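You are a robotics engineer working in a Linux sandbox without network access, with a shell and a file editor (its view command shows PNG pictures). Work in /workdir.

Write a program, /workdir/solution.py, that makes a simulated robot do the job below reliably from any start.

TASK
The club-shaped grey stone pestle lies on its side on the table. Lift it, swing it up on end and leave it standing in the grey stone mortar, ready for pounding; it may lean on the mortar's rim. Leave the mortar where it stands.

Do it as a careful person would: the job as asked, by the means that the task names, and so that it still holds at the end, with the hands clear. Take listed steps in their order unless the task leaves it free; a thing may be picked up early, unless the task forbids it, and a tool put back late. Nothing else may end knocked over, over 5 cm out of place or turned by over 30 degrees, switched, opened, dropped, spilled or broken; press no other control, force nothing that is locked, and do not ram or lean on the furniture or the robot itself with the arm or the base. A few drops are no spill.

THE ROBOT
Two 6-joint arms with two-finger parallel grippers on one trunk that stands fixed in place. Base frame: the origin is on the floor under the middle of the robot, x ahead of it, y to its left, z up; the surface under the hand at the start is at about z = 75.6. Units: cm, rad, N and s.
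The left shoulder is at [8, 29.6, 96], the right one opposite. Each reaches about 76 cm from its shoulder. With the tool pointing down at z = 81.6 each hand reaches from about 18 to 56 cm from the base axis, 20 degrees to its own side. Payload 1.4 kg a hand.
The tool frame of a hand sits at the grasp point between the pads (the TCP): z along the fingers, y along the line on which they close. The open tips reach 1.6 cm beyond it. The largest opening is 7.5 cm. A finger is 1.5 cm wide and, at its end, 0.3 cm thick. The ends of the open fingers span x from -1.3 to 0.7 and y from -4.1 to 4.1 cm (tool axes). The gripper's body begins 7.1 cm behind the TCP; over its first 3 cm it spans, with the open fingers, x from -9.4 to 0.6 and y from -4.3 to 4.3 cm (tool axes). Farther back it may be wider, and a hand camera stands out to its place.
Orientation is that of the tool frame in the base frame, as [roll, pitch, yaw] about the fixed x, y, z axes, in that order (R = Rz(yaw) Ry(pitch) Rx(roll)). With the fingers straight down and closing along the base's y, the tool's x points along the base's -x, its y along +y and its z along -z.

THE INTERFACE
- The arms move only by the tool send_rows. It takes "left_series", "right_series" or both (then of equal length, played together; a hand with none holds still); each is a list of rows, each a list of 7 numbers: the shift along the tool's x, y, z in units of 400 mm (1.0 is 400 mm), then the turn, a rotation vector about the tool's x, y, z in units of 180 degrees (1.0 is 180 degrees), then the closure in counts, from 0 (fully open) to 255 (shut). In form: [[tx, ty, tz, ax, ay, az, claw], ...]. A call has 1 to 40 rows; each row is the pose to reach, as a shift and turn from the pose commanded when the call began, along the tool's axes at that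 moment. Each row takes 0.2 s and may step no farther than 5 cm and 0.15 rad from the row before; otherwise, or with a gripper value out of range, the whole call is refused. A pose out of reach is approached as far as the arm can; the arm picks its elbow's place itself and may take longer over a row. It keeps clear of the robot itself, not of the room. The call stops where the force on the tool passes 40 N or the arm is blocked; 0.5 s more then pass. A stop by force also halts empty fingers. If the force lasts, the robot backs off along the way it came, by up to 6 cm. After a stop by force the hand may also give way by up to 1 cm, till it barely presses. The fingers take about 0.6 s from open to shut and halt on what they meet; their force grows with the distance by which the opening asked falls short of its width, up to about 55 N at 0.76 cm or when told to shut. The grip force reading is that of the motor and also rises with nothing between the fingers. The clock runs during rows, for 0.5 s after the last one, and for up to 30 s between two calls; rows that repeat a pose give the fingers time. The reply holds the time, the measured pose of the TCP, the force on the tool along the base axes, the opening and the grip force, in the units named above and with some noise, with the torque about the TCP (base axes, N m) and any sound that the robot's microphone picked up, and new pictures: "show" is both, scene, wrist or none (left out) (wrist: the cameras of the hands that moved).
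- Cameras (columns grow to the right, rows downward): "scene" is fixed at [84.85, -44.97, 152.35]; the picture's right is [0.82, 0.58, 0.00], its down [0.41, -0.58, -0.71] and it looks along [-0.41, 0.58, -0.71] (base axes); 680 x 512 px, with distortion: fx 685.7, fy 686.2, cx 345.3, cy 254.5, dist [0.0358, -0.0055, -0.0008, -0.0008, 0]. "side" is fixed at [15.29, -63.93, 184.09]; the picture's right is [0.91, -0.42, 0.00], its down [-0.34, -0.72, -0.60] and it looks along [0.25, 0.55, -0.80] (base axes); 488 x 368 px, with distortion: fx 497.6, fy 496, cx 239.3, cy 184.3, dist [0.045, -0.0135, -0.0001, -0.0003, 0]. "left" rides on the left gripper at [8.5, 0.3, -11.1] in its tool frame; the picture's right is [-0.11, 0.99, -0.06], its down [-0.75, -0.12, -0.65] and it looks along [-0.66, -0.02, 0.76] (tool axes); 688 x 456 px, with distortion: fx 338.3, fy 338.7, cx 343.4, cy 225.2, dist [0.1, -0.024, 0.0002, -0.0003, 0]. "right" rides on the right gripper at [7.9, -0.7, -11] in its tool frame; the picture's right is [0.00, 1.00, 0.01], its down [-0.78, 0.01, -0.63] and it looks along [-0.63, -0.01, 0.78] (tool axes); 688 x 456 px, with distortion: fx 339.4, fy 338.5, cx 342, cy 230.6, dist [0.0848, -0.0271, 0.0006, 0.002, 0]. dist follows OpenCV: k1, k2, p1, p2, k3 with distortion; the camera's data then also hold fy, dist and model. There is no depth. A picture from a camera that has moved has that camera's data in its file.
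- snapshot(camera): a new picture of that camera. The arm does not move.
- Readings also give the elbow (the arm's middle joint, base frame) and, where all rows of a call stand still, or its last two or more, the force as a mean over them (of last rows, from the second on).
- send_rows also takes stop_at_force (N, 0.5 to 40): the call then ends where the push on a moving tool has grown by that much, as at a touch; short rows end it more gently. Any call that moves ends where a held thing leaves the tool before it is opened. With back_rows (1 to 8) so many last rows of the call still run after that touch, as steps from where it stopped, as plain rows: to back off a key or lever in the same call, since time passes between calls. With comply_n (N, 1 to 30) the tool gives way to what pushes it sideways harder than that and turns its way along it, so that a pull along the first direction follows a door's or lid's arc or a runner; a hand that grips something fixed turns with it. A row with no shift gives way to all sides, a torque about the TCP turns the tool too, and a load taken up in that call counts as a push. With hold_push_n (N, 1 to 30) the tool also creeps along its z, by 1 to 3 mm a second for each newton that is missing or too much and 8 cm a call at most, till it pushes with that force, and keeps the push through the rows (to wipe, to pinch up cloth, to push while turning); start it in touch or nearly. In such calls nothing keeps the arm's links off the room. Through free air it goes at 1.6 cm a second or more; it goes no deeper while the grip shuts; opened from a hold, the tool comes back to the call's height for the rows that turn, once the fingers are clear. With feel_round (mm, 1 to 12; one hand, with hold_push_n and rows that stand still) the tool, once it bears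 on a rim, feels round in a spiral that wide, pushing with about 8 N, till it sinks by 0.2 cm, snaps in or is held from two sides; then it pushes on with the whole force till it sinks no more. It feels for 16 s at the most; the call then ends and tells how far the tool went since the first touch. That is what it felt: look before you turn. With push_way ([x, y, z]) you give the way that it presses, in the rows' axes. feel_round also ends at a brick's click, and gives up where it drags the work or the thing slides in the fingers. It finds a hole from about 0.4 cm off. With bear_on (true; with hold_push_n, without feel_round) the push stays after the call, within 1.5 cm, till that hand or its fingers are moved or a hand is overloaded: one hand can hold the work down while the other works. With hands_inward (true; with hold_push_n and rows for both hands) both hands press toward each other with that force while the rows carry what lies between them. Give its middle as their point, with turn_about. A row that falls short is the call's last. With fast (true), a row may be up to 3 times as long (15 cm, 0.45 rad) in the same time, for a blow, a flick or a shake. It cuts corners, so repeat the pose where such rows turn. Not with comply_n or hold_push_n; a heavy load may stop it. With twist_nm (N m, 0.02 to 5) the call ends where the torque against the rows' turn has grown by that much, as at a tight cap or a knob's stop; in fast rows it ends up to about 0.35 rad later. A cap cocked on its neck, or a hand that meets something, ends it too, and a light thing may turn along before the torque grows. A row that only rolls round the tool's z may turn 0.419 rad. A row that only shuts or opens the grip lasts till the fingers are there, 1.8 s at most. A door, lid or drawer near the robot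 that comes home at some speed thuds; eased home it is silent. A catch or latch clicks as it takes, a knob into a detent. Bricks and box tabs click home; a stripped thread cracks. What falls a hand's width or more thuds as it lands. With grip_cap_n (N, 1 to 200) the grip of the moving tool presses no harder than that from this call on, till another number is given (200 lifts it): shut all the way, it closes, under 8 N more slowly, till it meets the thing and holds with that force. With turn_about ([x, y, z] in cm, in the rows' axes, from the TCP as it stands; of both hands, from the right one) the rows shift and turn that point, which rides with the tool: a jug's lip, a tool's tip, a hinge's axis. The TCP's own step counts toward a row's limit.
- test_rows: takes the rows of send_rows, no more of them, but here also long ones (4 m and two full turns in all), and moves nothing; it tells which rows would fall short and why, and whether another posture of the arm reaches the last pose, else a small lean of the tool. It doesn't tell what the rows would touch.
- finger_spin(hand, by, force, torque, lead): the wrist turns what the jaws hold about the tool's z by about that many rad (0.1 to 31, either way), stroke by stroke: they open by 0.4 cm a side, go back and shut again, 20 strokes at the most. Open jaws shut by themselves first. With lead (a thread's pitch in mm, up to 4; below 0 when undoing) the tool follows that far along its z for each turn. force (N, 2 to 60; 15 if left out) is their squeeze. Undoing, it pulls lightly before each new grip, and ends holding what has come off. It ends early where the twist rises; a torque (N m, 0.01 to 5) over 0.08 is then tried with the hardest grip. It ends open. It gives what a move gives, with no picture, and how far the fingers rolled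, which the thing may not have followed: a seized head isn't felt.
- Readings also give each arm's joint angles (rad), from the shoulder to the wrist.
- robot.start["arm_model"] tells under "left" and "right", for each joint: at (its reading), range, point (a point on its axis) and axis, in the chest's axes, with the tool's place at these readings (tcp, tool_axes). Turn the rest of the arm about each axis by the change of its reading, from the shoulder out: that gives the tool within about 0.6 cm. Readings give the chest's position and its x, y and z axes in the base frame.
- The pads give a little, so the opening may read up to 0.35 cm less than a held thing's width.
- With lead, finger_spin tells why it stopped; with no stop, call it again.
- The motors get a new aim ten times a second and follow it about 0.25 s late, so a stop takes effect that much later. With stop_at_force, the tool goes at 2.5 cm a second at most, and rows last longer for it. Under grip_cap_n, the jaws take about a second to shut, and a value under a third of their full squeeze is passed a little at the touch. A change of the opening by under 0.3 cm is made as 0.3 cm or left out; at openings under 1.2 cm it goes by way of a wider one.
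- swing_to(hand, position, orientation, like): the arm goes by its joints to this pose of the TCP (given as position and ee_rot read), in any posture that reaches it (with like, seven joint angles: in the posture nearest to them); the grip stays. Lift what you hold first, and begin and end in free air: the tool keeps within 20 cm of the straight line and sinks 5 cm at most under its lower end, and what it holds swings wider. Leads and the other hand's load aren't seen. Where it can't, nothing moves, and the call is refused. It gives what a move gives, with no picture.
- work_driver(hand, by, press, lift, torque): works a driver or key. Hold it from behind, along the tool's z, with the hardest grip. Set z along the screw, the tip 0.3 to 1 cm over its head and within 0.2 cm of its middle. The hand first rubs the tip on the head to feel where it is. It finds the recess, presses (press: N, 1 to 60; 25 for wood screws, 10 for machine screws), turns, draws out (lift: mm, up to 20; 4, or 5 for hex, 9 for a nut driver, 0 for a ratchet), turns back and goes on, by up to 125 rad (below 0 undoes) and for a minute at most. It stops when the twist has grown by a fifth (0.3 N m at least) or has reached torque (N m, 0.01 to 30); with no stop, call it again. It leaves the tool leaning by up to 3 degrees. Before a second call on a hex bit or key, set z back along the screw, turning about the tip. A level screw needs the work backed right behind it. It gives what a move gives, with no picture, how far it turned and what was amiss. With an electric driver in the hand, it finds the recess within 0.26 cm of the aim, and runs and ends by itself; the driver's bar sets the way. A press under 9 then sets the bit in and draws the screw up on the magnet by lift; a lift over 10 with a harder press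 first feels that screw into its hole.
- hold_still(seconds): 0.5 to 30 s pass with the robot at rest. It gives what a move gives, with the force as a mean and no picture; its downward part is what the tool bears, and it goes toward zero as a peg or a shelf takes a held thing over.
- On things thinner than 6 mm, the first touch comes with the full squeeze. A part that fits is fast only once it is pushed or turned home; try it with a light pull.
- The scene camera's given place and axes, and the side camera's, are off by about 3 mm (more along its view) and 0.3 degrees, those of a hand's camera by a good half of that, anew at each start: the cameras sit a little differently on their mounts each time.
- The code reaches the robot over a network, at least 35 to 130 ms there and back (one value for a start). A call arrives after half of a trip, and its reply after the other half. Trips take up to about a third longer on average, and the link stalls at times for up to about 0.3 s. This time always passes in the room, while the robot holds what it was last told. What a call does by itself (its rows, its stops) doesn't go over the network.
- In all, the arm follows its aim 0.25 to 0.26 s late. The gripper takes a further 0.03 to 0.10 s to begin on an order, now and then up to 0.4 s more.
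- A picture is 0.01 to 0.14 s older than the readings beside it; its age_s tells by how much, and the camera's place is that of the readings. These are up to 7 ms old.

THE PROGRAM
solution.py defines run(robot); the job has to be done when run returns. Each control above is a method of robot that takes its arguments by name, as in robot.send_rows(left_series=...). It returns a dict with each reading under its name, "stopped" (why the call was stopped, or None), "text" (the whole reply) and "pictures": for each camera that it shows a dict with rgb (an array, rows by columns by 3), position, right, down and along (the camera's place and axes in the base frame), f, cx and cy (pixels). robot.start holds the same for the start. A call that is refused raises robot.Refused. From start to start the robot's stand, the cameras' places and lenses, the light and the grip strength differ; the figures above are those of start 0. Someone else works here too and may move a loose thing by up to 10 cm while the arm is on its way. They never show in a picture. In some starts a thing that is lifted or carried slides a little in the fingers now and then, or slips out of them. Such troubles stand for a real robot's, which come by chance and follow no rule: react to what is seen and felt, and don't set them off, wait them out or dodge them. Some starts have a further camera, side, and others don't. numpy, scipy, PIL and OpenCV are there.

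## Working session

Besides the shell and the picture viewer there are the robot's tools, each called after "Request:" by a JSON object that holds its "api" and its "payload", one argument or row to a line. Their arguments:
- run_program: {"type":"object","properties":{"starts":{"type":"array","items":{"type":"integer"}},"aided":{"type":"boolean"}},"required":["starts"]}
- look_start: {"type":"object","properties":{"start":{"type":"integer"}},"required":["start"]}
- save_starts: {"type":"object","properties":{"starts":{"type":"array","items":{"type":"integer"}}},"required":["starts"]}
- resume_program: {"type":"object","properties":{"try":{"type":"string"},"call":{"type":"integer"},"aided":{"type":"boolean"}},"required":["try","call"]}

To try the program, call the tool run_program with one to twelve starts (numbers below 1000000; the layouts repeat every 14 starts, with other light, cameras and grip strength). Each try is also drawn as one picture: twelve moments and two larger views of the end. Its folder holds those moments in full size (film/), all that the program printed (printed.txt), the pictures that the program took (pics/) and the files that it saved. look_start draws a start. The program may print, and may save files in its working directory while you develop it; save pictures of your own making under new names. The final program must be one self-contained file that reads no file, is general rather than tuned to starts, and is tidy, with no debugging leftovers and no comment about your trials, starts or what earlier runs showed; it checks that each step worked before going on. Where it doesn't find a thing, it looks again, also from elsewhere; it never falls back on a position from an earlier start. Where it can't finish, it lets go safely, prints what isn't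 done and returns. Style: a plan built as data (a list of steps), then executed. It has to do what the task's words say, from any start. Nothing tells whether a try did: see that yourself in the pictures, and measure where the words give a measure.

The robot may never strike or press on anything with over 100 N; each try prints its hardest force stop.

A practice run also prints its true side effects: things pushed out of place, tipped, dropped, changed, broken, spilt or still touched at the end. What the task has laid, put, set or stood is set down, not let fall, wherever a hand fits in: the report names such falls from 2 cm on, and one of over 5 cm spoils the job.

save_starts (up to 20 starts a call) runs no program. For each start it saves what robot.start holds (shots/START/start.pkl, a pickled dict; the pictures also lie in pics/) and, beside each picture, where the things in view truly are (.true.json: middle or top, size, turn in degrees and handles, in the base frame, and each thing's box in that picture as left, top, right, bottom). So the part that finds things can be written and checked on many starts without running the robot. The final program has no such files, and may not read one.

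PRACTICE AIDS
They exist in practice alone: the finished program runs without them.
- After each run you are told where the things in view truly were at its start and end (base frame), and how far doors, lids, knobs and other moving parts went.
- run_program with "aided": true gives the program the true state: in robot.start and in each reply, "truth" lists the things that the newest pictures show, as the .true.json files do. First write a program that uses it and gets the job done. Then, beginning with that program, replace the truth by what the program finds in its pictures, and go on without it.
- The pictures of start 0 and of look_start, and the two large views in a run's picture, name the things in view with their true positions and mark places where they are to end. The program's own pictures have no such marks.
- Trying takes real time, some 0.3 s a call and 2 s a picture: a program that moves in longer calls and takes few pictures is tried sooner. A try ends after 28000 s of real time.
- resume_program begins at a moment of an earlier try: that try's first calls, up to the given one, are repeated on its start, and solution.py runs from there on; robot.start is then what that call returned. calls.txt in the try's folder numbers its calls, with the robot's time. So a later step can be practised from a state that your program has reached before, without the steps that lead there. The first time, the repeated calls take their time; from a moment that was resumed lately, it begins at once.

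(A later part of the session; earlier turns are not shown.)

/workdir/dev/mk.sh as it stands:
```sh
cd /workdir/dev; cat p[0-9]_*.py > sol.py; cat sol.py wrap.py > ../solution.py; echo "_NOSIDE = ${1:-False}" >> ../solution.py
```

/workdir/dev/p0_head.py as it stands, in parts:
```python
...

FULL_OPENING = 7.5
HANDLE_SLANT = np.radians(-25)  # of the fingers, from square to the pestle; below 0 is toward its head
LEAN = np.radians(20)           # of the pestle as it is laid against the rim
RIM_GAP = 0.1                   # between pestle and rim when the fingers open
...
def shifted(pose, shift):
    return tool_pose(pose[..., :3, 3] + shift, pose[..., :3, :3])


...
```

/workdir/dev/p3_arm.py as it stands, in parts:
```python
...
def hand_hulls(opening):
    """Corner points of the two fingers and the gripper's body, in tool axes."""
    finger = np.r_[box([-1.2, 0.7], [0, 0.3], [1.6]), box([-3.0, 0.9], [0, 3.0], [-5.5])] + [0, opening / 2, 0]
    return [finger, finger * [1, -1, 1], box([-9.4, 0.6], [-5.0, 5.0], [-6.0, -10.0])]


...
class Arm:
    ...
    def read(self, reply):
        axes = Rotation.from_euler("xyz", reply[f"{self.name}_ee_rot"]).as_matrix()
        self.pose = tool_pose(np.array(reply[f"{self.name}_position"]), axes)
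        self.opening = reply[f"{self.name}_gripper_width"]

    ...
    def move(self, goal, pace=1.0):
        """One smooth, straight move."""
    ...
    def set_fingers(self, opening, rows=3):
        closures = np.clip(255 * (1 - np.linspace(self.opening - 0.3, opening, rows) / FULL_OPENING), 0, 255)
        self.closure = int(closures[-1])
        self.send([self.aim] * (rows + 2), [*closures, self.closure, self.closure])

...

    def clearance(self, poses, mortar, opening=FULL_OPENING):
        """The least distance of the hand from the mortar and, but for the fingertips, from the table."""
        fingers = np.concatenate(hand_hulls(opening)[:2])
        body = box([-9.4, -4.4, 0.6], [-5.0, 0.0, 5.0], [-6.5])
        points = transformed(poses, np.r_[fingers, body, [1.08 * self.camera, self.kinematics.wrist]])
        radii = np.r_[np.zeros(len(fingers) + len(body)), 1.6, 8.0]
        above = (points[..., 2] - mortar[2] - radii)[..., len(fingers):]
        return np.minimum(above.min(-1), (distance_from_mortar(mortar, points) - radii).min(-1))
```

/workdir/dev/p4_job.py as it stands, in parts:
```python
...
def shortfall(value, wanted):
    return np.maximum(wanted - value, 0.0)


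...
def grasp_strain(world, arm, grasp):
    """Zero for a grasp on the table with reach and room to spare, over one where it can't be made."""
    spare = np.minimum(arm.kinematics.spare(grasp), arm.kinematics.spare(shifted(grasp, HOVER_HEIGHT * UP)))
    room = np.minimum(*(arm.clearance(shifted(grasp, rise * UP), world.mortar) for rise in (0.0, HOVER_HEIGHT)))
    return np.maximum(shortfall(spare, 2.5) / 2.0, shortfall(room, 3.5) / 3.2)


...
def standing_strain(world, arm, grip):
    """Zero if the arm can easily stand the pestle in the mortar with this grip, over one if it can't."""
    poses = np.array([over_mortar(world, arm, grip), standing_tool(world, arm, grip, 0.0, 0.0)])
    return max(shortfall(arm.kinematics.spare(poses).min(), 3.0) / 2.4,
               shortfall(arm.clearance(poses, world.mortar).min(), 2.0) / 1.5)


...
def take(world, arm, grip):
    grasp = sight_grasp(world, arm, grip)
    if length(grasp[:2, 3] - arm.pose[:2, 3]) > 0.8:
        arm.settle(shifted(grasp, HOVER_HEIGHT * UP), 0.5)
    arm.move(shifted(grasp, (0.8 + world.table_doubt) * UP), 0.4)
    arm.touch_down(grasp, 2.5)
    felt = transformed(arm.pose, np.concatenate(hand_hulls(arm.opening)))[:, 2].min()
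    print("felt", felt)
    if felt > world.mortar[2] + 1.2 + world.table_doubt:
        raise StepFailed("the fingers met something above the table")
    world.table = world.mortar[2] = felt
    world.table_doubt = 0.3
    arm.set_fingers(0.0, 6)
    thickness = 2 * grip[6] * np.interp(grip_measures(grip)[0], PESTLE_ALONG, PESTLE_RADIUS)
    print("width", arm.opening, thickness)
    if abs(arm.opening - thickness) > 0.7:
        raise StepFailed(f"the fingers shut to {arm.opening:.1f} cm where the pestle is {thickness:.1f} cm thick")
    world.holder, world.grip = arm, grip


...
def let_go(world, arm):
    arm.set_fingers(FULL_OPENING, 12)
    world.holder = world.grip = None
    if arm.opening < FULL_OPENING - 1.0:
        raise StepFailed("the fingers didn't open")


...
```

View /workdir/dev/a.png

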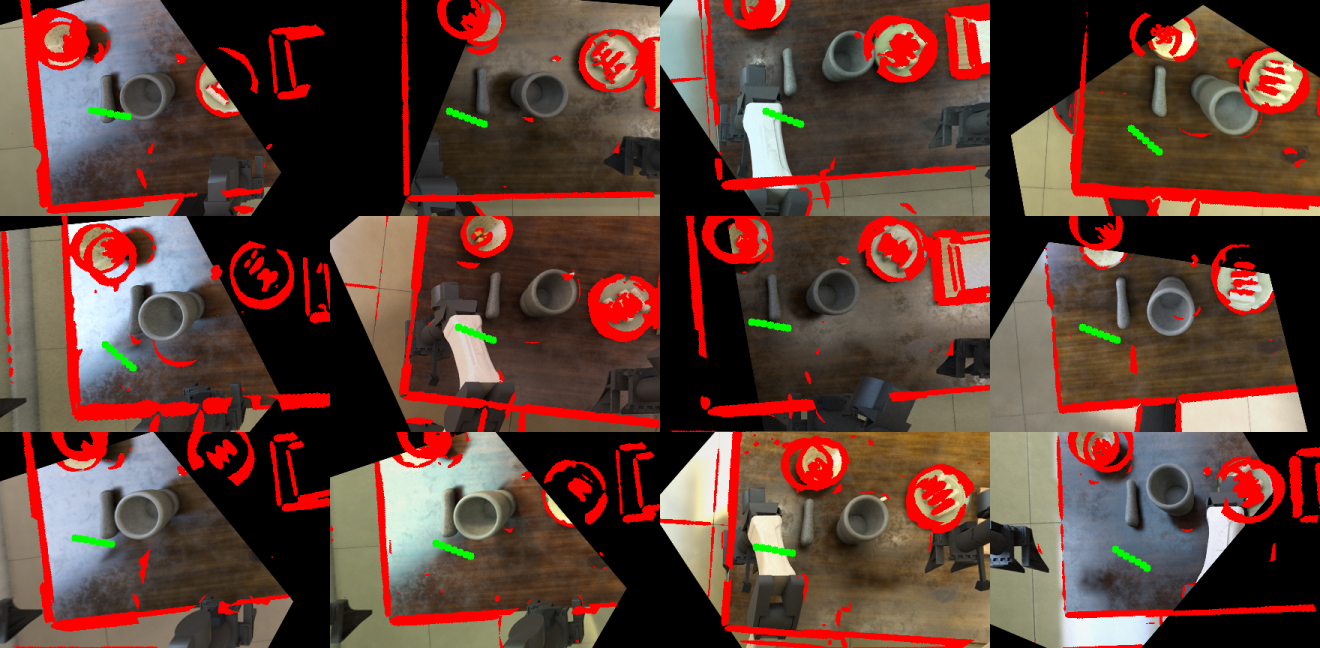

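```bash
cd /workdir/dev; python3 - <<'E'
def sub(f,*pairs):
    s=open(f).read()
    for a,b in pairs:
        assert a in s,(f,a); s=s.replace(a,b)
    open(f,'w').write(s)
open('sub.py','w').write('''def sub(f,*pairs):
    s=open(f).read()
    for a,b in pairs:
        assert a in s,(f,a); s=s.replace(a,b)
    open(f,'w').write(s)
''')
sub('p0_head.py',("FULL_OPENING = 7.5\n","FULL_OPENING = 7.5\nGRASP_OPENING = 6.0\n"))
sub('p3_arm.py',("[0, 3.0], [-5.5]","[0, 2.7], [-5.5]"),("opening=FULL_OPENING","opening=GRASP_OPENING"),("1.6, 8.0]","2.4, 8.0]"))
sub('p4_job.py',("shortfall(room, 3.5) / 3.2","shortfall(room, 2.5) / 2.4"),
 ("""    arm.move(shifted(grasp, (0.8 + world""","""    arm.set_fingers(GRASP_OPENING)
    arm.move(shifted(grasp, (0.8 + world"""),
 ("shortfall(arm.clearance(poses, world.mortar).min(), 2.0) / 1.5","shortfall(arm.clearance(poses, world.mortar).min(), 1.5) / 1.4"),
 ("arm.set_fingers(FULL_OPENING, 12)","arm.set_fingers(GRASP_OPENING, 10)"),("arm.opening < FULL_OPENING - 1.0","arm.opening < GRASP_OPENING - 1.0"))
E
sh mk.sh; python3 t_plan.py
```

```text
0 left left -1.2 18 spare 3.5 clear 4.0 [52. 18.] 80 [0. 0.] 1.1
1 left left -1.2 34 spare 3.5 clear 2.5 [49.  10.5] 70 [0.   0.15] 1.0
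2 left left -1.2 40 spare 3.3 clear 2.8 [50.5 13.5] 70 [0. 0.] 1.0
3 left left -1.2 44 spare 3.1 clear 2.5 [43.  3.] 50 [0.   0.34] 1.0
4 left left -1.2 34 spare 3.4 clear 2.8 [41.5 13.5] 60 [0. 0.] 1.0
5 left left -1.2 44 spare 3.0 clear 2.3 [47.5  9. ] 60 [0.   0.07] 1.0
6 left left -1.2 28 spare 3.1 clear 3.7 [53.5 18. ] 80 [0. 0.] 1.0
7 left left -1.2 36 spare 3.6 clear 3.8 [52. 18.] 80 [0. 0.] 1.0
8 left left -1.2 32 spare 3.5 clear 4.7 [53.5 24. ] -100 [0. 0.] 1.0
9 left left -1.2 36 spare 3.5 clear 3.2 [50.5 12. ] 70 [0. 0.] 1.0
10 left left -1.2 30 spare 3.5 clear 2.5 [50.5 10.5] 70 [0.   0.24] 1.0
11 left left -1.2 42 spare 2.9 clear 2.3 [50.5 13.5] 70 [0. 0.] 1.0
12 left left -1.2 36 spare 3.7 clear 4.0 [50.5 13.5] 70 [0. 0.] 1.0
13 left left -1.2 38 spare 3.6 clear 3.7 [50.5 13.5] 70 [0. 0.] 1.0
3.053691842406494
```

Request:
{"api": "run_program", "payload": {
  "starts": [0,3,5],
  "aided": true
}}

```text
start 0: the program ran to its end; ended at 148 s after 98 calls; force stops 0; side effects: pestle is still touched; picture: runs/006_start0/film.png
truly, at the start (base frame, cm): pestle middle [57.8, 18.0, 77.3], turned -84.0 degrees; stone mortar middle [60.8, 1.6, 80.0], turned -76.0 degrees; spring roll middle [60.4, -21.4, 77.3], turned -123.0 degrees; spring roll middle [58.9, -18.0, 77.3], turned -130.0 degrees; dinner plate middle [62.3, -21.3, 76.6], turned -125.0 degrees; spring roll middle [63.7, -21.9, 77.3], turned -126.0 degrees; spring roll middle [65.7, -24.6, 77.3], turned -119.0 degrees; spring roll wrapper middle [69.6, -51.1, 77.3], its own corners [[59.8, -44.2, 77.3], [62.7, -60.9, 77.3], [79.4, -58.1, 77.3], [76.5, -41.3, 77.3]], 100% lying open; rolling board middle [69.6, -51.1, 76.5], turned -84.0 degrees; garlic clove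 middle [70.4, -5.9, 76.0], turned -53.0 degrees
truly, at the end (base frame, cm): pestle middle [58.7, 3.0, 85.0], turned -126.0 degrees; stone mortar middle [60.8, 1.6, 80.0], turned -76.0 degrees; garlic clove middle [70.4, -5.9, 76.0], turned -53.0 degrees; spring roll middle [58.9, -18.0, 77.3], turned -130.0 degrees; spring roll middle [60.4, -21.4, 77.3], turned -123.0 degrees; dinner plate middle [62.3, -21.3, 76.6], turned -125.0 degrees; spring roll middle [63.7, -21.9, 77.3], turned -126.0 degrees; spring roll middle [65.7, -24.6, 77.3], turned -119.0 degrees; mango chunk middle [75.2, 28.3, 77.3], turned -109.0 degrees; small speckled bowl middle [75.7, 29.9, 78.2], turned -109.0 degrees; mango chunk middle [74.6, 31.1, 77.5], turned 132.0 degrees; mango chunk middle [77.4, 30.2, 77.2], turned 11.0 degrees

start 3: the program ran to its end; ended at 175 s after 114 calls; force stops 0; side effects: none; picture: runs/006_start3/film.png
truly, at the start (base frame, cm): pestle middle [61.2, -0.6, 77.3], turned -94.0 degrees; stone mortar middle [60.3, -17.2, 80.0], turned -76.0 degrees
truly, at the end (base frame, cm): pestle middle [56.0, -14.3, 85.3], turned -129.0 degrees; stone mortar middle [59.4, -16.6, 80.0], turned -76.0 degrees; spring roll middle [60.2, -36.6, 77.3], turned -108.0 degrees

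start 5: the program ran to its end; ended at 163 s after 104 calls; force stops 0; side effects: none; picture: runs/006_start5/film.png
truly, at the start (base frame, cm): pestle middle [63.0, 1.7, 77.3], turned -96.0 degrees; stone mortar middle [61.6, -12.8, 80.0], turned -94.0 degrees
truly, at the end (base frame, cm): pestle middle [58.7, -9.9, 85.3], turned -141.0 degrees; stone mortar middle [61.6, -12.8, 80.0], turned -94.0 degrees; spring roll middle [58.2, -36.7, 77.3], turned -155.0 degrees; spring roll middle [58.2, -40.4, 77.3], turned -148.0 degrees; dinner plate middle [59.9, -41.2, 76.6], turned -150.0 degrees; spring roll middle [61.0, -42.3, 77.3], turned -151.0 degrees
```

```bash
cd /workdir/runs; cut -c1-170 006_start0/out.txt | sed 's/^      //' | awk 'NR>14' | sed -E 's/F \[[^,]*, [^,]*, /F[/' | tail -135
```

```text
grip the pestle
T 8 left [[57.8, 18.0, 77.3], -84.0, 92] [60.8, 1.6, 80.0]
sight [57.59 17.89 78.11  1.    0.09 -0.02  0.97] 0.7278150026466607
. 9 take/set_fingers 21.6 l [56.68, 17.45, 82.27] lead [-0.1   0.08 -0.47] F[1.1] 5.98  
. 10 take/move 23.4 l [56.37, 17.73, 79.32] lead [-0.06  0.13 -0.62] F[1.5] 5.98  
. 11 take/touch_down/move 24.5 l [56.32, 17.77, 78.73] lead [ 0.03  0.14 -0.43] F[0.5] 5.98  
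. 12 take/touch_down/move 25.7 l [56.65, 17.67, 78.53] lead [-0.21  0.25 -0.63] F[0.8] 5.98  
. 13 take/touch_down/move 26.9 l [56.17, 17.84, 77.65] lead [ 0.03  0.19 -0.15] F[-0.7] 5.98  
. 14 take/touch_down/move 28.1 l [56.28, 17.8, 77.63] lead [ 0.15  0.16 -0.53] F[0.8] 5.98  
. 15 take/touch_down/move 29.2 l [56.55, 17.74, 77.47] lead [-0.12  0.22 -0.77] F[2.1] 5.98  
. 16 take/touch_down/move 30.4 l [56.53, 17.76, 77.43] lead [-0.24  0.24 -1.13] F[2.4] 5.98  
. 17 take/touch_down/move 31.6 l [56.54, 17.74, 77.42] lead [-0.25  0.26 -1.52] F[3.5] 5.98  
. 18 take/touch_down/move 32.8 l [56.55, 17.76, 77.39] lead [-0.26  0.24 -1.89] F[4.9] 5.98  
. 19 take/touch_down/relax 34.3 l [56.57, 17.7, 77.5] lead [-0.02  0.06 -0.11] F[1.6] 5.98  
felt 75.75774095788937
. 20 take/set_fingers 36.5 l [56.58, 17.7, 77.51] lead [-0.03  0.06 -0.12] F[0.4] 3.33  
width 3.33 3.2813828163177177
lift the pestle
. 21 lift/settle/move 38.3 l [54.86, 18.18, 78.88] lead [ 0.72 -0.18  2.01] F[-4.5] 3.33  
. 22 lift/settle/move 39.9 l [55.15, 18.07, 80.54] lead [ 1.18 -0.32  2.48] F[-5.7] 3.33  
T 23 left [[56.3, 18.5, 80.2], -84.0, 93] [60.8, 1.6, 80.0]
hold [-1.06  0.02 -0.07 -0.96 -0.    0.28  0.99] (np.float64(-1.0108784722578676), np.float64(0.2835104192516987)) 0.6171141637148194
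carry the pestle nearer
. 24 carry/travel/settle/move 45.8 l [52.57, 16.9, 81.85] lead [ 0.45 -0.22  0.94] F[-2.6] 3.33  
. 25 carry/travel/settle/move 47.2 l [51.56, 16.95, 79.39] lead [ 0.74 -0.17  1.85] F[-4.7] 3.33  
. 26 carry/travel/settle/move 48.4 l [51.59, 17.12, 79.99] lead [ 1.   -0.29  2.17] F[-4.8] 3.33  
T 27 left [[51.8, 18.6, 79.7], -9.0, 92] [60.8, 1.6, 80.0]
hold [-1.08 -0.   -0.02 -0.96 -0.    0.28  0.99] (np.float64(-1.0486400510566325), np.float64(0.2833901840222701)) 0.7154193369672989
lay the pestle down
. 28 lay_down/move 50.0 l [52.13, 16.82, 79.71] lead [ 0.69 -0.14  1.01] F[-2.8] 3.33  
. 29 lay_down/touch_down/move 51.1 l [51.93, 16.91, 79.4] lead [ 0.58 -0.08  0.92] F[-3.0] 3.33  
. 30 lay_down/touch_down/move 52.3 l [51.74, 16.95, 79.27] lead [ 0.66 -0.07  0.65] F[-3.6] 3.33  
. 31 lay_down/touch_down/move 53.5 l [51.83, 16.97, 78.81] lead [ 0.64 -0.07  0.71] F[-2.5] 3.33  
. 32 lay_down/touch_down/move 54.7 l [52.01, 16.98, 78.23] lead [ 0.45 -0.08  0.89] F[-4.1] 3.33  
. 33 lay_down/touch_down/move 55.9 l [51.72, 16.98, 78.03] lead [ 0.55 -0.09  0.69] F[-2.8] 3.33  
. 34 lay_down/touch_down/move 57.0 l [51.78, 16.93, 77.82] lead [ 0.59 -0.05  0.5 ] F[-1.7] 3.33  
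. 35 lay_down/touch_down/move 58.2 l [51.89, 16.95, 77.49] lead [ 0.52 -0.03  0.43] F[-1.5] 3.33  
. 36 lay_down/touch_down/move 59.4 l [51.9, 16.96, 77.46] lead [ 0.44 -0.03  0.06] F[-0.7] 3.33  
. 37 lay_down/touch_down/move 60.5 l [51.91, 16.99, 77.4] lead [ 0.43 -0.06 -0.28] F[1.4] 3.33  
. 38 lay_down/touch_down/move 61.7 l [51.91, 16.97, 77.37] lead [ 0.43 -0.04 -0.65] F[2.2] 3.33  
. 39 lay_down/touch_down/relax 63.3 l [51.89, 16.97, 77.43] lead [ 0.02  0.   -0.06] F[0.4] 3.33  
let go
. 40 let_go/set_fingers 67.3 l [51.97, 16.93, 77.55] lead [-0.06  0.04 -0.18] F[0.7] 6.02  
raise the hand
. 41 rise/settle/move 69.7 l [51.6, 17.07, 82.89] lead [ 0.31 -0.1   0.98] F[-1.4] 6.02  
reach over the pestle
. 42 reach/travel/settle/move 72.7 l [52.05, 16.69, 86.4] lead [ 0.08  0.18 -0.42] F[0.2] 6.02  
. 43 reach/travel/settle/move 73.8 l [51.74, 17.14, 84.9] lead [ 0.16  0.02 -0.32] F[1.6] 6.02  
T 44 left [[52.0, 18.5, 77.3], -9.0, 92] [60.8, 1.6, 80.0]
sight [52.09 18.51 77.65  0.18  0.98 -0.03  0.99] 0.7684127225823212
. 45 reach/settle/move 76.2 l [52.7, 21.24, 81.87] lead [ 0.07  0.2  -0.35] F[0.5] 6.02  
grip the pestle
T 46 left [[52.0, 18.5, 77.3], -9.0, 92] [60.8, 1.6, 80.0]
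sight [51.93 18.92 76.8   0.18  0.98 -0.07  1.01] 0.7132117967730756
. 47 take/set_fingers 78.2 l [52.76, 21.34, 81.85] lead [ 0.01  0.1  -0.33] F[1.5] 6.02  
. 48 take/move 80.1 l [52.73, 21.64, 78.82] lead [-0.26  0.29 -0.71] F[1.0] 6.02  
. 49 take/touch_down/move 81.3 l [52.46, 21.88, 78.36] lead [-0.26  0.24 -0.65] F[0.9] 6.02  
. 50 take/touch_down/move 82.5 l [52.46, 21.93, 78.07] lead [-0.26  0.14 -0.76] F[1.1] 6.02  
. 51 take/touch_down/move 83.7 l [52.32, 21.83, 77.43] lead [-0.12  0.14 -0.52] F[-1.3] 6.02  
. 52 take/touch_down/move 84.8 l [52.26, 21.96, 77.26] lead [ 0.08  0.02 -0.75] F[3.5] 6.02  
. 53 take/touch_down/move 86.0 l [52.32, 21.84, 77.28] lead [ 0.21  0.01 -1.17] F[2.9] 5.98  
. 54 take/touch_down/move 87.2 l [52.34, 21.79, 77.26] lead [ 0.19  0.06 -1.55] F[3.5] 5.98  
. 55 take/touch_down/move 88.3 l [52.36, 21.77, 77.22] lead [ 0.17  0.08 -1.91] F[6.4] 5.98  
. 56 take/touch_down/relax 89.9 l [52.25, 21.9, 77.36] lead [ 0.11 -0.13 -0.14] F[0.2] 6.02  
felt 75.34435753571753
. 57 take/set_fingers 92.3 l [52.3, 21.87, 77.32] lead [ 0.06 -0.1  -0.1 ] F[-0.2] 2.76  
width 2.76 2.702402364521586
lift the pestle
. 58 lift/settle/move 94.1 l [51.02, 22.31, 78.59] lead [ 0.36 -0.37  2.13] F[-4.9] 2.76  
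. 59 lift/settle/move 95.7 l [50.98, 22.39, 80.25] lead [ 0.69 -0.71  2.7 ] F[-6.9] 2.76  
T 60 left [[50.6, 18.9, 79.9], -10.0, 90] [60.8, 1.6, 80.0]
hold [ 2.92 -0.05  1.59 -0.9   0.   -0.44  0.99] (np.float64(3.3643478691863473), np.float64(-0.45673055497149084)) 0.7696226642196227
swing the pestle up on end
. 61 swing_up/settle/move 98.9 l [52.92, 21.18, 85.67] lead [ 0.56 -0.69  2.16] F[-4.1] 2.76  
. 62 swing_up/settle/move 102.1 l [51.82, 18.99, 88.01] lead [ 1.17 -0.67  2.5 ] F[-4.6] 2.76  
. 63 swing_up/settle/move 105.2 l [49.92, 16.59, 89.7] lead [ 1.29 -0.63  3.16] F[-5.1] 2.76  
. 64 swing_up/settle/move 108.4 l [47.0, 14.57, 90.56] lead [ 0.8  -0.28  2.97] F[-2.8] 2.76  
T 65 left [[48.3, 14.0, 86.5], -122.0, 19] [60.8, 1.6, 80.0]
hold [ 2.71 -0.03  1.82 -0.89 -0.   -0.45  0.99] (np.float64(3.281153257001858), np.float64(-0.46661959597772257)) 0.6861252000786887
bring it over the mortar
T 66 scene [[48.3, 14.0, 86.5], -122.0, 19] [60.8, 1.6, 80.0]
T 67 side [[48.3, 14.0, 86.5], -122.0, 19] [60.8, 1.6, 80.0]
mortar [60.5   1.94 75.4   0.    0.    1.    1.  ]
. 68 bring_over/settle/move 112.0 l [46.69, 14.7, 96.56] lead [ 1.11 -0.41  4.12] F[-6.5] 2.76  
. 69 bring_over/settle/move 113.2 l [47.07, 14.59, 97.54] lead [ 1.04 -0.43  4.29] F[-7.3] 2.76  
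. 70 bring_over/settle/move 116.3 l [57.08, 4.01, 98.08] lead [ 0.83 -0.58  3.92] F[-2.1] 2.73  
T 71 left [[58.5, 3.8, 93.7], -126.0, 19] [60.8, 1.6, 80.0]
hold [ 3.02 -0.02  1.51 -0.9  -0.   -0.44  0.99] (np.float64(3.4201148734188074), np.float64(-0.45087662914428883)) 0.7816597905113035
T 72 scene [[58.5, 3.8, 93.7], -126.0, 19] [60.8, 1.6, 80.0]
T 73 side [[58.5, 3.8, 93.7], -126.0, 19] [60.8, 1.6, 80.0]
mortar [60.5   1.95 75.4   0.    0.    1.    1.  ]
lower it to the mortar's floor
. 74 lower_in/settle/move 118.9 l [57.11, 3.72, 97.9] lead [ 0.84 -0.58  4.  ] F[-2.2] 2.73  
. 75 lower_in/move 121.9 l [57.0, 3.67, 90.76] lead [ 0.77 -0.42  3.45] F[-1.0] 2.73  
. 76 lower_in/touch_down/move 123.0 l [56.94, 3.83, 90.42] lead [ 0.76 -0.42  3.39] F[0.0] 2.73  
. 77 lower_in/touch_down/move 124.2 l [56.92, 3.76, 89.95] lead [ 0.77 -0.36  3.46] F[-0.5] 2.73  
. 78 lower_in/touch_down/move 125.4 l [56.89, 3.81, 89.67] lead [ 0.81 -0.34  3.34] F[-0.6] 2.73  
. 79 lower_in/touch_down/move 126.6 l [56.94, 3.78, 89.62] lead [ 0.8  -0.3   2.99] F[0.3] 2.73  
. 80 lower_in/touch_down/move 127.8 l [56.96, 3.75, 89.59] lead [ 0.78 -0.27  2.62] F[-0.4] 2.73  
. 81 lower_in/touch_down/move 128.9 l [57.03, 3.74, 89.51] lead [ 0.71 -0.26  2.3 ] F[0.8] 2.73  
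. 82 lower_in/touch_down/move 130.1 l [57.1, 3.7, 89.47] lead [ 0.64 -0.22  1.94] F[0.9] 2.73  
. 83 lower_in/touch_down/move 131.3 l [57.12, 3.66, 89.44] lead [ 0.62 -0.18  1.57] F[1.4] 2.73  
. 84 lower_in/touch_down/move 132.4 l [57.17, 3.64, 89.36] lead [ 0.57 -0.16  1.25] F[2.0] 2.73  
. 85 lower_in/touch_down/move 133.6 l [57.21, 3.6, 89.31] lead [ 0.53 -0.12  0.9 ] F[1.9] 2.73  
. 86 lower_in/touch_down/move 134.8 l [57.25, 3.59, 89.27] lead [ 0.49 -0.11  0.54] F[2.6] 2.73  
. 87 lower_in/touch_down/move 136.0 l [57.37, 3.48, 89.22] lead [0.37 0.   0.19] F[5.5] 2.73  
. 88 lower_in/touch_down/move 137.2 l [57.41, 3.47, 89.21] lead [ 0.33  0.01 -0.2 ] F[3.7] 2.73  
. 89 lower_in/touch_down/relax 138.7 l [57.35, 3.41, 89.24] lead [ 0.06  0.06 -0.03] F[1.0] 2.73  
T 90 left [[59.1, 2.8, 85.2], -126.0, 25] [60.8, 1.6, 80.0]
hold [ 2.47 -0.12  0.23 -0.99  0.01 -0.11  0.99] (np.float64(2.515543631198046), np.float64(-0.11223362800191236)) 0.3831487052839777
T 91 scene [[59.1, 2.8, 85.2], -126.0, 25] [60.8, 1.6, 80.0]
T 92 side [[59.1, 2.8, 85.2], -126.0, 25] [60.8, 1.6, 80.0]
lean it on the rim
. 93 lean_on_rim/settle/move 141.3 l [56.56, 3.84, 88.82] lead [-0.43  0.55  0.39] F[1.6] 2.73  
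. 94 lean_on_rim/settle/move 142.5 l [56.56, 3.83, 88.83] lead [-0.92  1.05  0.8 ] F[-0.1] 2.73  
. 95 lean_on_rim/settle/move 143.7 l [56.55, 3.83, 88.83] lead [-1.4   1.54  1.21] F[-0.2] 2.73  
. 96 lean_on_rim/settle/move 145.1 l [56.56, 3.83, 88.84] lead [-1.89  2.04  1.61] F[-0.1] 2.73  
. 97 lean_on_rim/settle/move 146.4 l [56.57, 3.85, 88.86] lead [-2.39  2.52  1.99] F[-0.7] 2.73  
. 98 lean_on_rim/settle/move 147.8 l [56.6, 3.8, 88.86] lead [-2.92  3.05  2.37] F[-0.2] 2.73  
FAILED the left hand stays 1.1 cm off its goal
```

```bash
cd /workdir/runs; for s in 3 5; do echo == $s; cut -c1-170 006_start$s/out.txt | sed 's/^      //' | sed -n '/^lower it/,$p' | grep -v ' side '; done
```

```text
== 3
lower it to the mortar's floor
. 73 lower_in/settle/move 120.4 l [56.8, -14.42, 98.15] lead [ 0.73 -0.4   4.41] F [-4.5, 4.0, -2.9] 2.75  
. 74 lower_in/move 123.4 l [56.41, -14.19, 90.89] lead [ 0.8  -0.49  3.92] F [-0.3, 0.6, -0.7] 2.75  
. 75 lower_in/touch_down/move 124.6 l [56.37, -14.18, 90.19] lead [ 0.91 -0.59  4.22] F [-3.8, 2.4, -2.0] 2.75  
. 76 lower_in/touch_down/move 125.8 l [56.39, -14.2, 89.41] lead [ 1.   -0.66  4.6 ] F [-4.3, 3.5, -1.6] 2.75  
. 77 lower_in/touch_down/move 126.9 l [56.6, -14.22, 88.92] lead [ 0.88 -0.72  4.69] F [-2.7, 2.4, -0.4] 2.75  
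. 78 lower_in/touch_down/move 128.1 l [56.52, -14.3, 88.8] lead [ 0.84 -0.7   4.41] F [-3.6, 3.1, -0.9] 2.75  
. 79 lower_in/touch_down/move 129.3 l [56.52, -14.32, 88.74] lead [ 0.8  -0.65  4.07] F [-0.9, 1.3, -0.4] 2.75  
. 80 lower_in/touch_down/move 130.5 l [56.51, -14.27, 88.32] lead [ 0.81 -0.7   4.09] F [-2.5, 2.9, -1.0] 2.75  
. 81 lower_in/touch_down/move 131.6 l [56.46, -14.33, 87.92] lead [ 0.83 -0.65  4.09] F [-3.3, 1.9, -0.2] 2.75  
. 82 lower_in/touch_down/move 132.8 l [56.51, -14.26, 87.88] lead [ 0.8  -0.67  3.73] F [-3.4, 3.4, 0.1] 2.75  
. 83 lower_in/touch_down/move 134.0 l [56.55, -14.36, 87.84] lead [ 0.76 -0.57  3.37] F [-3.9, 3.1, 0.2] 2.75  
. 84 lower_in/touch_down/move 135.2 l [56.58, -14.4, 87.8] lead [ 0.73 -0.53  3.01] F [-3.6, 3.0, 1.1] 2.75  
. 85 lower_in/touch_down/move 136.4 l [56.7, -14.5, 87.74] lead [ 0.61 -0.43  2.67] F [-3.8, 3.2, 1.2] 2.75  
. 86 lower_in/touch_down/move 137.5 l [56.72, -14.52, 87.71] lead [ 0.59 -0.41  2.3 ] F [-3.5, 3.7, 1.6] 2.75  
. 87 lower_in/touch_down/move 138.7 l [56.75, -14.55, 87.67] lead [ 0.56 -0.38  1.94] F [-4.8, 3.7, 0.8] 2.75  
. 88 lower_in/touch_down/move 139.9 l [56.79, -14.56, 87.62] lead [ 0.52 -0.37  1.59] F [-5.0, 3.9, 2.0] 2.75  
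. 89 lower_in/touch_down/move 141.1 l [56.81, -14.7, 87.57] lead [ 0.5  -0.23  1.24] F [-3.8, 3.4, 1.1] 2.75  
. 90 lower_in/touch_down/move 142.2 l [56.88, -14.68, 87.48] lead [ 0.43 -0.25  0.93] F [-4.4, 4.2, 2.2] 2.75  
. 91 lower_in/touch_down/move 143.4 l [57.0, -14.72, 87.43] lead [ 0.31 -0.21  0.58] F [-5.8, 4.5, 3.0] 2.75  
. 92 lower_in/touch_down/move 144.6 l [57.06, -14.8, 87.43] lead [ 0.25 -0.13  0.18] F [-1.4, 1.1, 0.3] 2.75  
. 93 lower_in/touch_down/move 145.8 l [57.05, -14.83, 87.35] lead [ 0.26 -0.1  -0.14] F [-4.6, 4.6, 2.4] 2.75  
. 94 lower_in/touch_down/move 146.9 l [57.12, -14.89, 87.31] lead [ 0.19 -0.04 -0.5 ] F [-4.0, 2.9, 2.7] 2.75  
. 95 lower_in/touch_down/relax 148.5 l [57.08, -14.95, 87.33] lead [ 0.04  0.06 -0.02] F [0.8, -1.0, 0.5] 2.75  
T 96 left [[57.8, -15.9, 85.1], -129.0, 28] [60.3, -17.2, 80.0]
hold [ 3.05 -0.04  2.38 -0.81 -0.02 -0.58  1.01] (np.float64(3.8354279783802108), np.float64(-0.6241542749069589)) 0.1849851787682525
T 97 scene [[57.8, -15.9, 85.1], -129.0, 28] [60.3, -17.2, 80.0]
lean it on the rim
. 99 lean_on_rim/settle/move 151.3 l [55.86, -13.71, 87.7] lead [-0.38  0.41 -0.39] F [10.0, -8.4, -4.5] 2.75  
. 100 lean_on_rim/settle/move 152.8 l [55.57, -13.46, 87.8] lead [-0.51  0.5  -0.86] F [13.8, -11.8, -7.2] 2.75  
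. 101 lean_on_rim/settle/move 154.0 l [55.54, -13.35, 87.74] lead [-0.6   0.49 -1.27] F [8.9, -6.6, -4.6] 2.75  
. 102 lean_on_rim/settle/move 155.1 l [55.44, -13.39, 87.69] lead [-0.6   0.52 -1.63] F [6.9, -5.9, -2.0] 2.75  
. 103 lean_on_rim/settle/move 156.3 l [55.43, -13.36, 87.7] lead [-0.59  0.52 -2.  ] F [6.8, -5.4, -3.4] 2.75  
. 104 lean_on_rim/settle/move 157.5 l [55.46, -13.32, 87.68] lead [-0.61  0.47 -2.35] F [2.7, -2.4, 0.8] 2.75  
. 105 lean_on_rim/relax 159.1 l [55.45, -13.39, 87.79] lead [ 0.01  0.07 -0.11] F [5.2, -4.4, -4.3] 2.75  
T 106 left [[56.0, -14.2, 85.4], -128.0, 23] [59.4, -16.6, 80.0]
hold [ 3.18  0.01  1.59 -0.9  -0.01 -0.43  1.01] (np.float64(3.5231950031360424), np.float64(-0.44741215702542786)) 0.424247427406691
T 107 scene [[56.0, -14.2, 85.4], -128.0, 23] [59.4, -16.6, 80.0]
let go
. 109 let_go/set_fingers 163.5 l [55.49, -13.35, 87.76] lead [-0.03  0.03 -0.08] F [-0.7, -0.9, 0.1] 6.01  
back off
. 110 back_off/settle/move 166.5 l [48.62, -7.31, 89.84] lead [ 0.08 -0.06  0.84] F [3.4, -3.5, -1.9] 6.01  
draw the hand back
. 111 park/travel/settle/move 172.3 l [22.03, 31.41, 95.73] lead [0.08 0.05 0.1 ] F [-2.9, -0.9, -2.0] 6.01  
see that the pestle stands
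T 113 scene [[56.0, -14.3, 85.3], -129.0, 23] [59.4, -16.6, 80.0]
standing [ 55.61 -14.39  85.04  -0.28   0.27   0.92   1.01] 23.041138090211053 0.7618489452891901
== 5
lower it to the mortar's floor
. 74 lower_in/settle/move 122.6 l [58.08, -10.36, 98.13] lead [ 0.69 -0.56  4.36] F [-7.1, 5.7, -4.7] 2.74  
. 75 lower_in/move 125.5 l [57.93, -10.29, 91.21] lead [ 0.66 -0.56  3.68] F [-0.7, 0.2, -1.3] 2.74  
. 76 lower_in/touch_down/move 126.7 l [58.02, -10.35, 90.92] lead [ 0.54 -0.51  3.57] F [-1.2, 1.9, 1.0] 2.74  
. 77 lower_in/touch_down/move 127.9 l [57.88, -10.41, 90.94] lead [ 0.56 -0.39  3.15] F [2.3, -1.4, -3.7] 2.74  
. 78 lower_in/touch_down/move 129.1 l [57.89, -10.39, 90.89] lead [ 0.55 -0.41  2.8 ] F [-1.7, 1.1, 0.1] 2.74  
. 79 lower_in/touch_down/move 130.2 l [57.94, -10.39, 90.86] lead [ 0.5  -0.41  2.43] F [-1.3, 1.2, 0.7] 2.74  
. 80 lower_in/touch_down/move 131.4 l [57.98, -10.46, 90.79] lead [ 0.46 -0.34  2.1 ] F [0.0, 0.6, 0.1] 2.74  
. 81 lower_in/touch_down/move 132.6 l [58.02, -10.49, 90.74] lead [ 0.42 -0.31  1.75] F [-0.2, 0.7, 0.4] 2.74  
. 82 lower_in/touch_down/move 133.7 l [58.06, -10.5, 90.7] lead [ 0.38 -0.3   1.39] F [-0.9, 1.8, 2.2] 2.74  
. 83 lower_in/touch_down/move 134.9 l [58.07, -10.57, 90.63] lead [ 0.37 -0.23  1.06] F [-5.3, 4.8, 1.8] 2.74  
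. 84 lower_in/touch_down/move 136.1 l [58.15, -10.56, 90.61] lead [ 0.29 -0.24  0.68] F [-1.7, 2.6, 0.7] 2.74  
. 85 lower_in/touch_down/move 137.2 l [58.15, -10.64, 90.53] lead [ 0.29 -0.16  0.36] F [-4.5, 3.5, 3.3] 2.74  
. 86 lower_in/touch_down/move 138.4 l [58.21, -10.67, 90.49] lead [ 0.23 -0.13 -0.  ] F [-5.1, 3.6, 2.0] 2.74  
. 87 lower_in/touch_down/move 139.6 l [58.3, -10.69, 90.46] lead [ 0.14 -0.11 -0.37] F [-4.6, 4.7, 3.6] 2.74  
. 88 lower_in/touch_down/relax 141.2 l [58.28, -10.72, 90.52] lead [ 0.02  0.03 -0.06] F [1.0, -0.6, 0.8] 2.74  
T 89 left [[60.8, -11.2, 85.3], -135.0, 22] [61.6, -12.8, 80.0]
hold [ 2.88 -0.07  1.68 -0.9  -0.02 -0.43  1.01] (np.float64(3.2979567082772467), np.float64(-0.4448405490747793)) 0.30612187422590104
T 90 scene [[60.8, -11.2, 85.3], -135.0, 22] [61.6, -12.8, 80.0]
lean it on the rim
. 92 lean_on_rim/settle/move 143.5 l [57.11, -9.68, 90.75] lead [-0.28  0.25 -0.29] F [5.8, -4.7, -3.9] 2.74  
. 93 lean_on_rim/settle/move 144.9 l [56.9, -9.59, 90.75] lead [-0.37  0.39 -0.52] F [5.7, -5.5, -2.9] 2.74  
. 94 lean_on_rim/settle/move 146.1 l [56.81, -9.5, 90.68] lead [-0.37  0.43 -0.68] F [5.1, -4.9, -1.8] 2.74  
. 95 lean_on_rim/relax 147.7 l [56.8, -9.47, 90.64] lead [ 0.01 -0.03  0.04] F [-2.5, 1.7, 0.2] 2.74  
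T 96 left [[58.9, -10.0, 85.5], -137.0, 18] [61.6, -12.8, 80.0]
hold [ 2.43 -0.26  0.86 -0.98  0.01 -0.2   1.01] (np.float64(2.5393115503433603), np.float64(-0.20160607157378604)) 0.3844581563359315
T 97 scene [[58.9, -10.0, 85.5], -137.0, 18] [61.6, -12.8, 80.0]
let go
. 99 let_go/set_fingers 151.9 l [56.74, -9.52, 90.69] lead [ 0.07  0.02 -0.01] F [0.3, 0.1, -0.4] 6.03  
back off
. 100 back_off/settle/move 154.8 l [49.63, -4.09, 92.91] lead [0.08 0.13 0.77] F [1.9, -2.6, -1.7] 6.03  
draw the hand back
. 101 park/travel/settle/move 160.4 l [22.02, 31.48, 95.66] lead [0.06 0.16 0.11] F [-1.4, -1.8, -0.8] 6.03  
see that the pestle stands
T 103 scene [[58.7, -9.9, 85.3], -141.0, 22] [61.6, -12.8, 80.0]
standing [58.2  -9.8  85.47 -0.27  0.23  0.93  1.01] 20.886491749388725 0.6828928170022684
```

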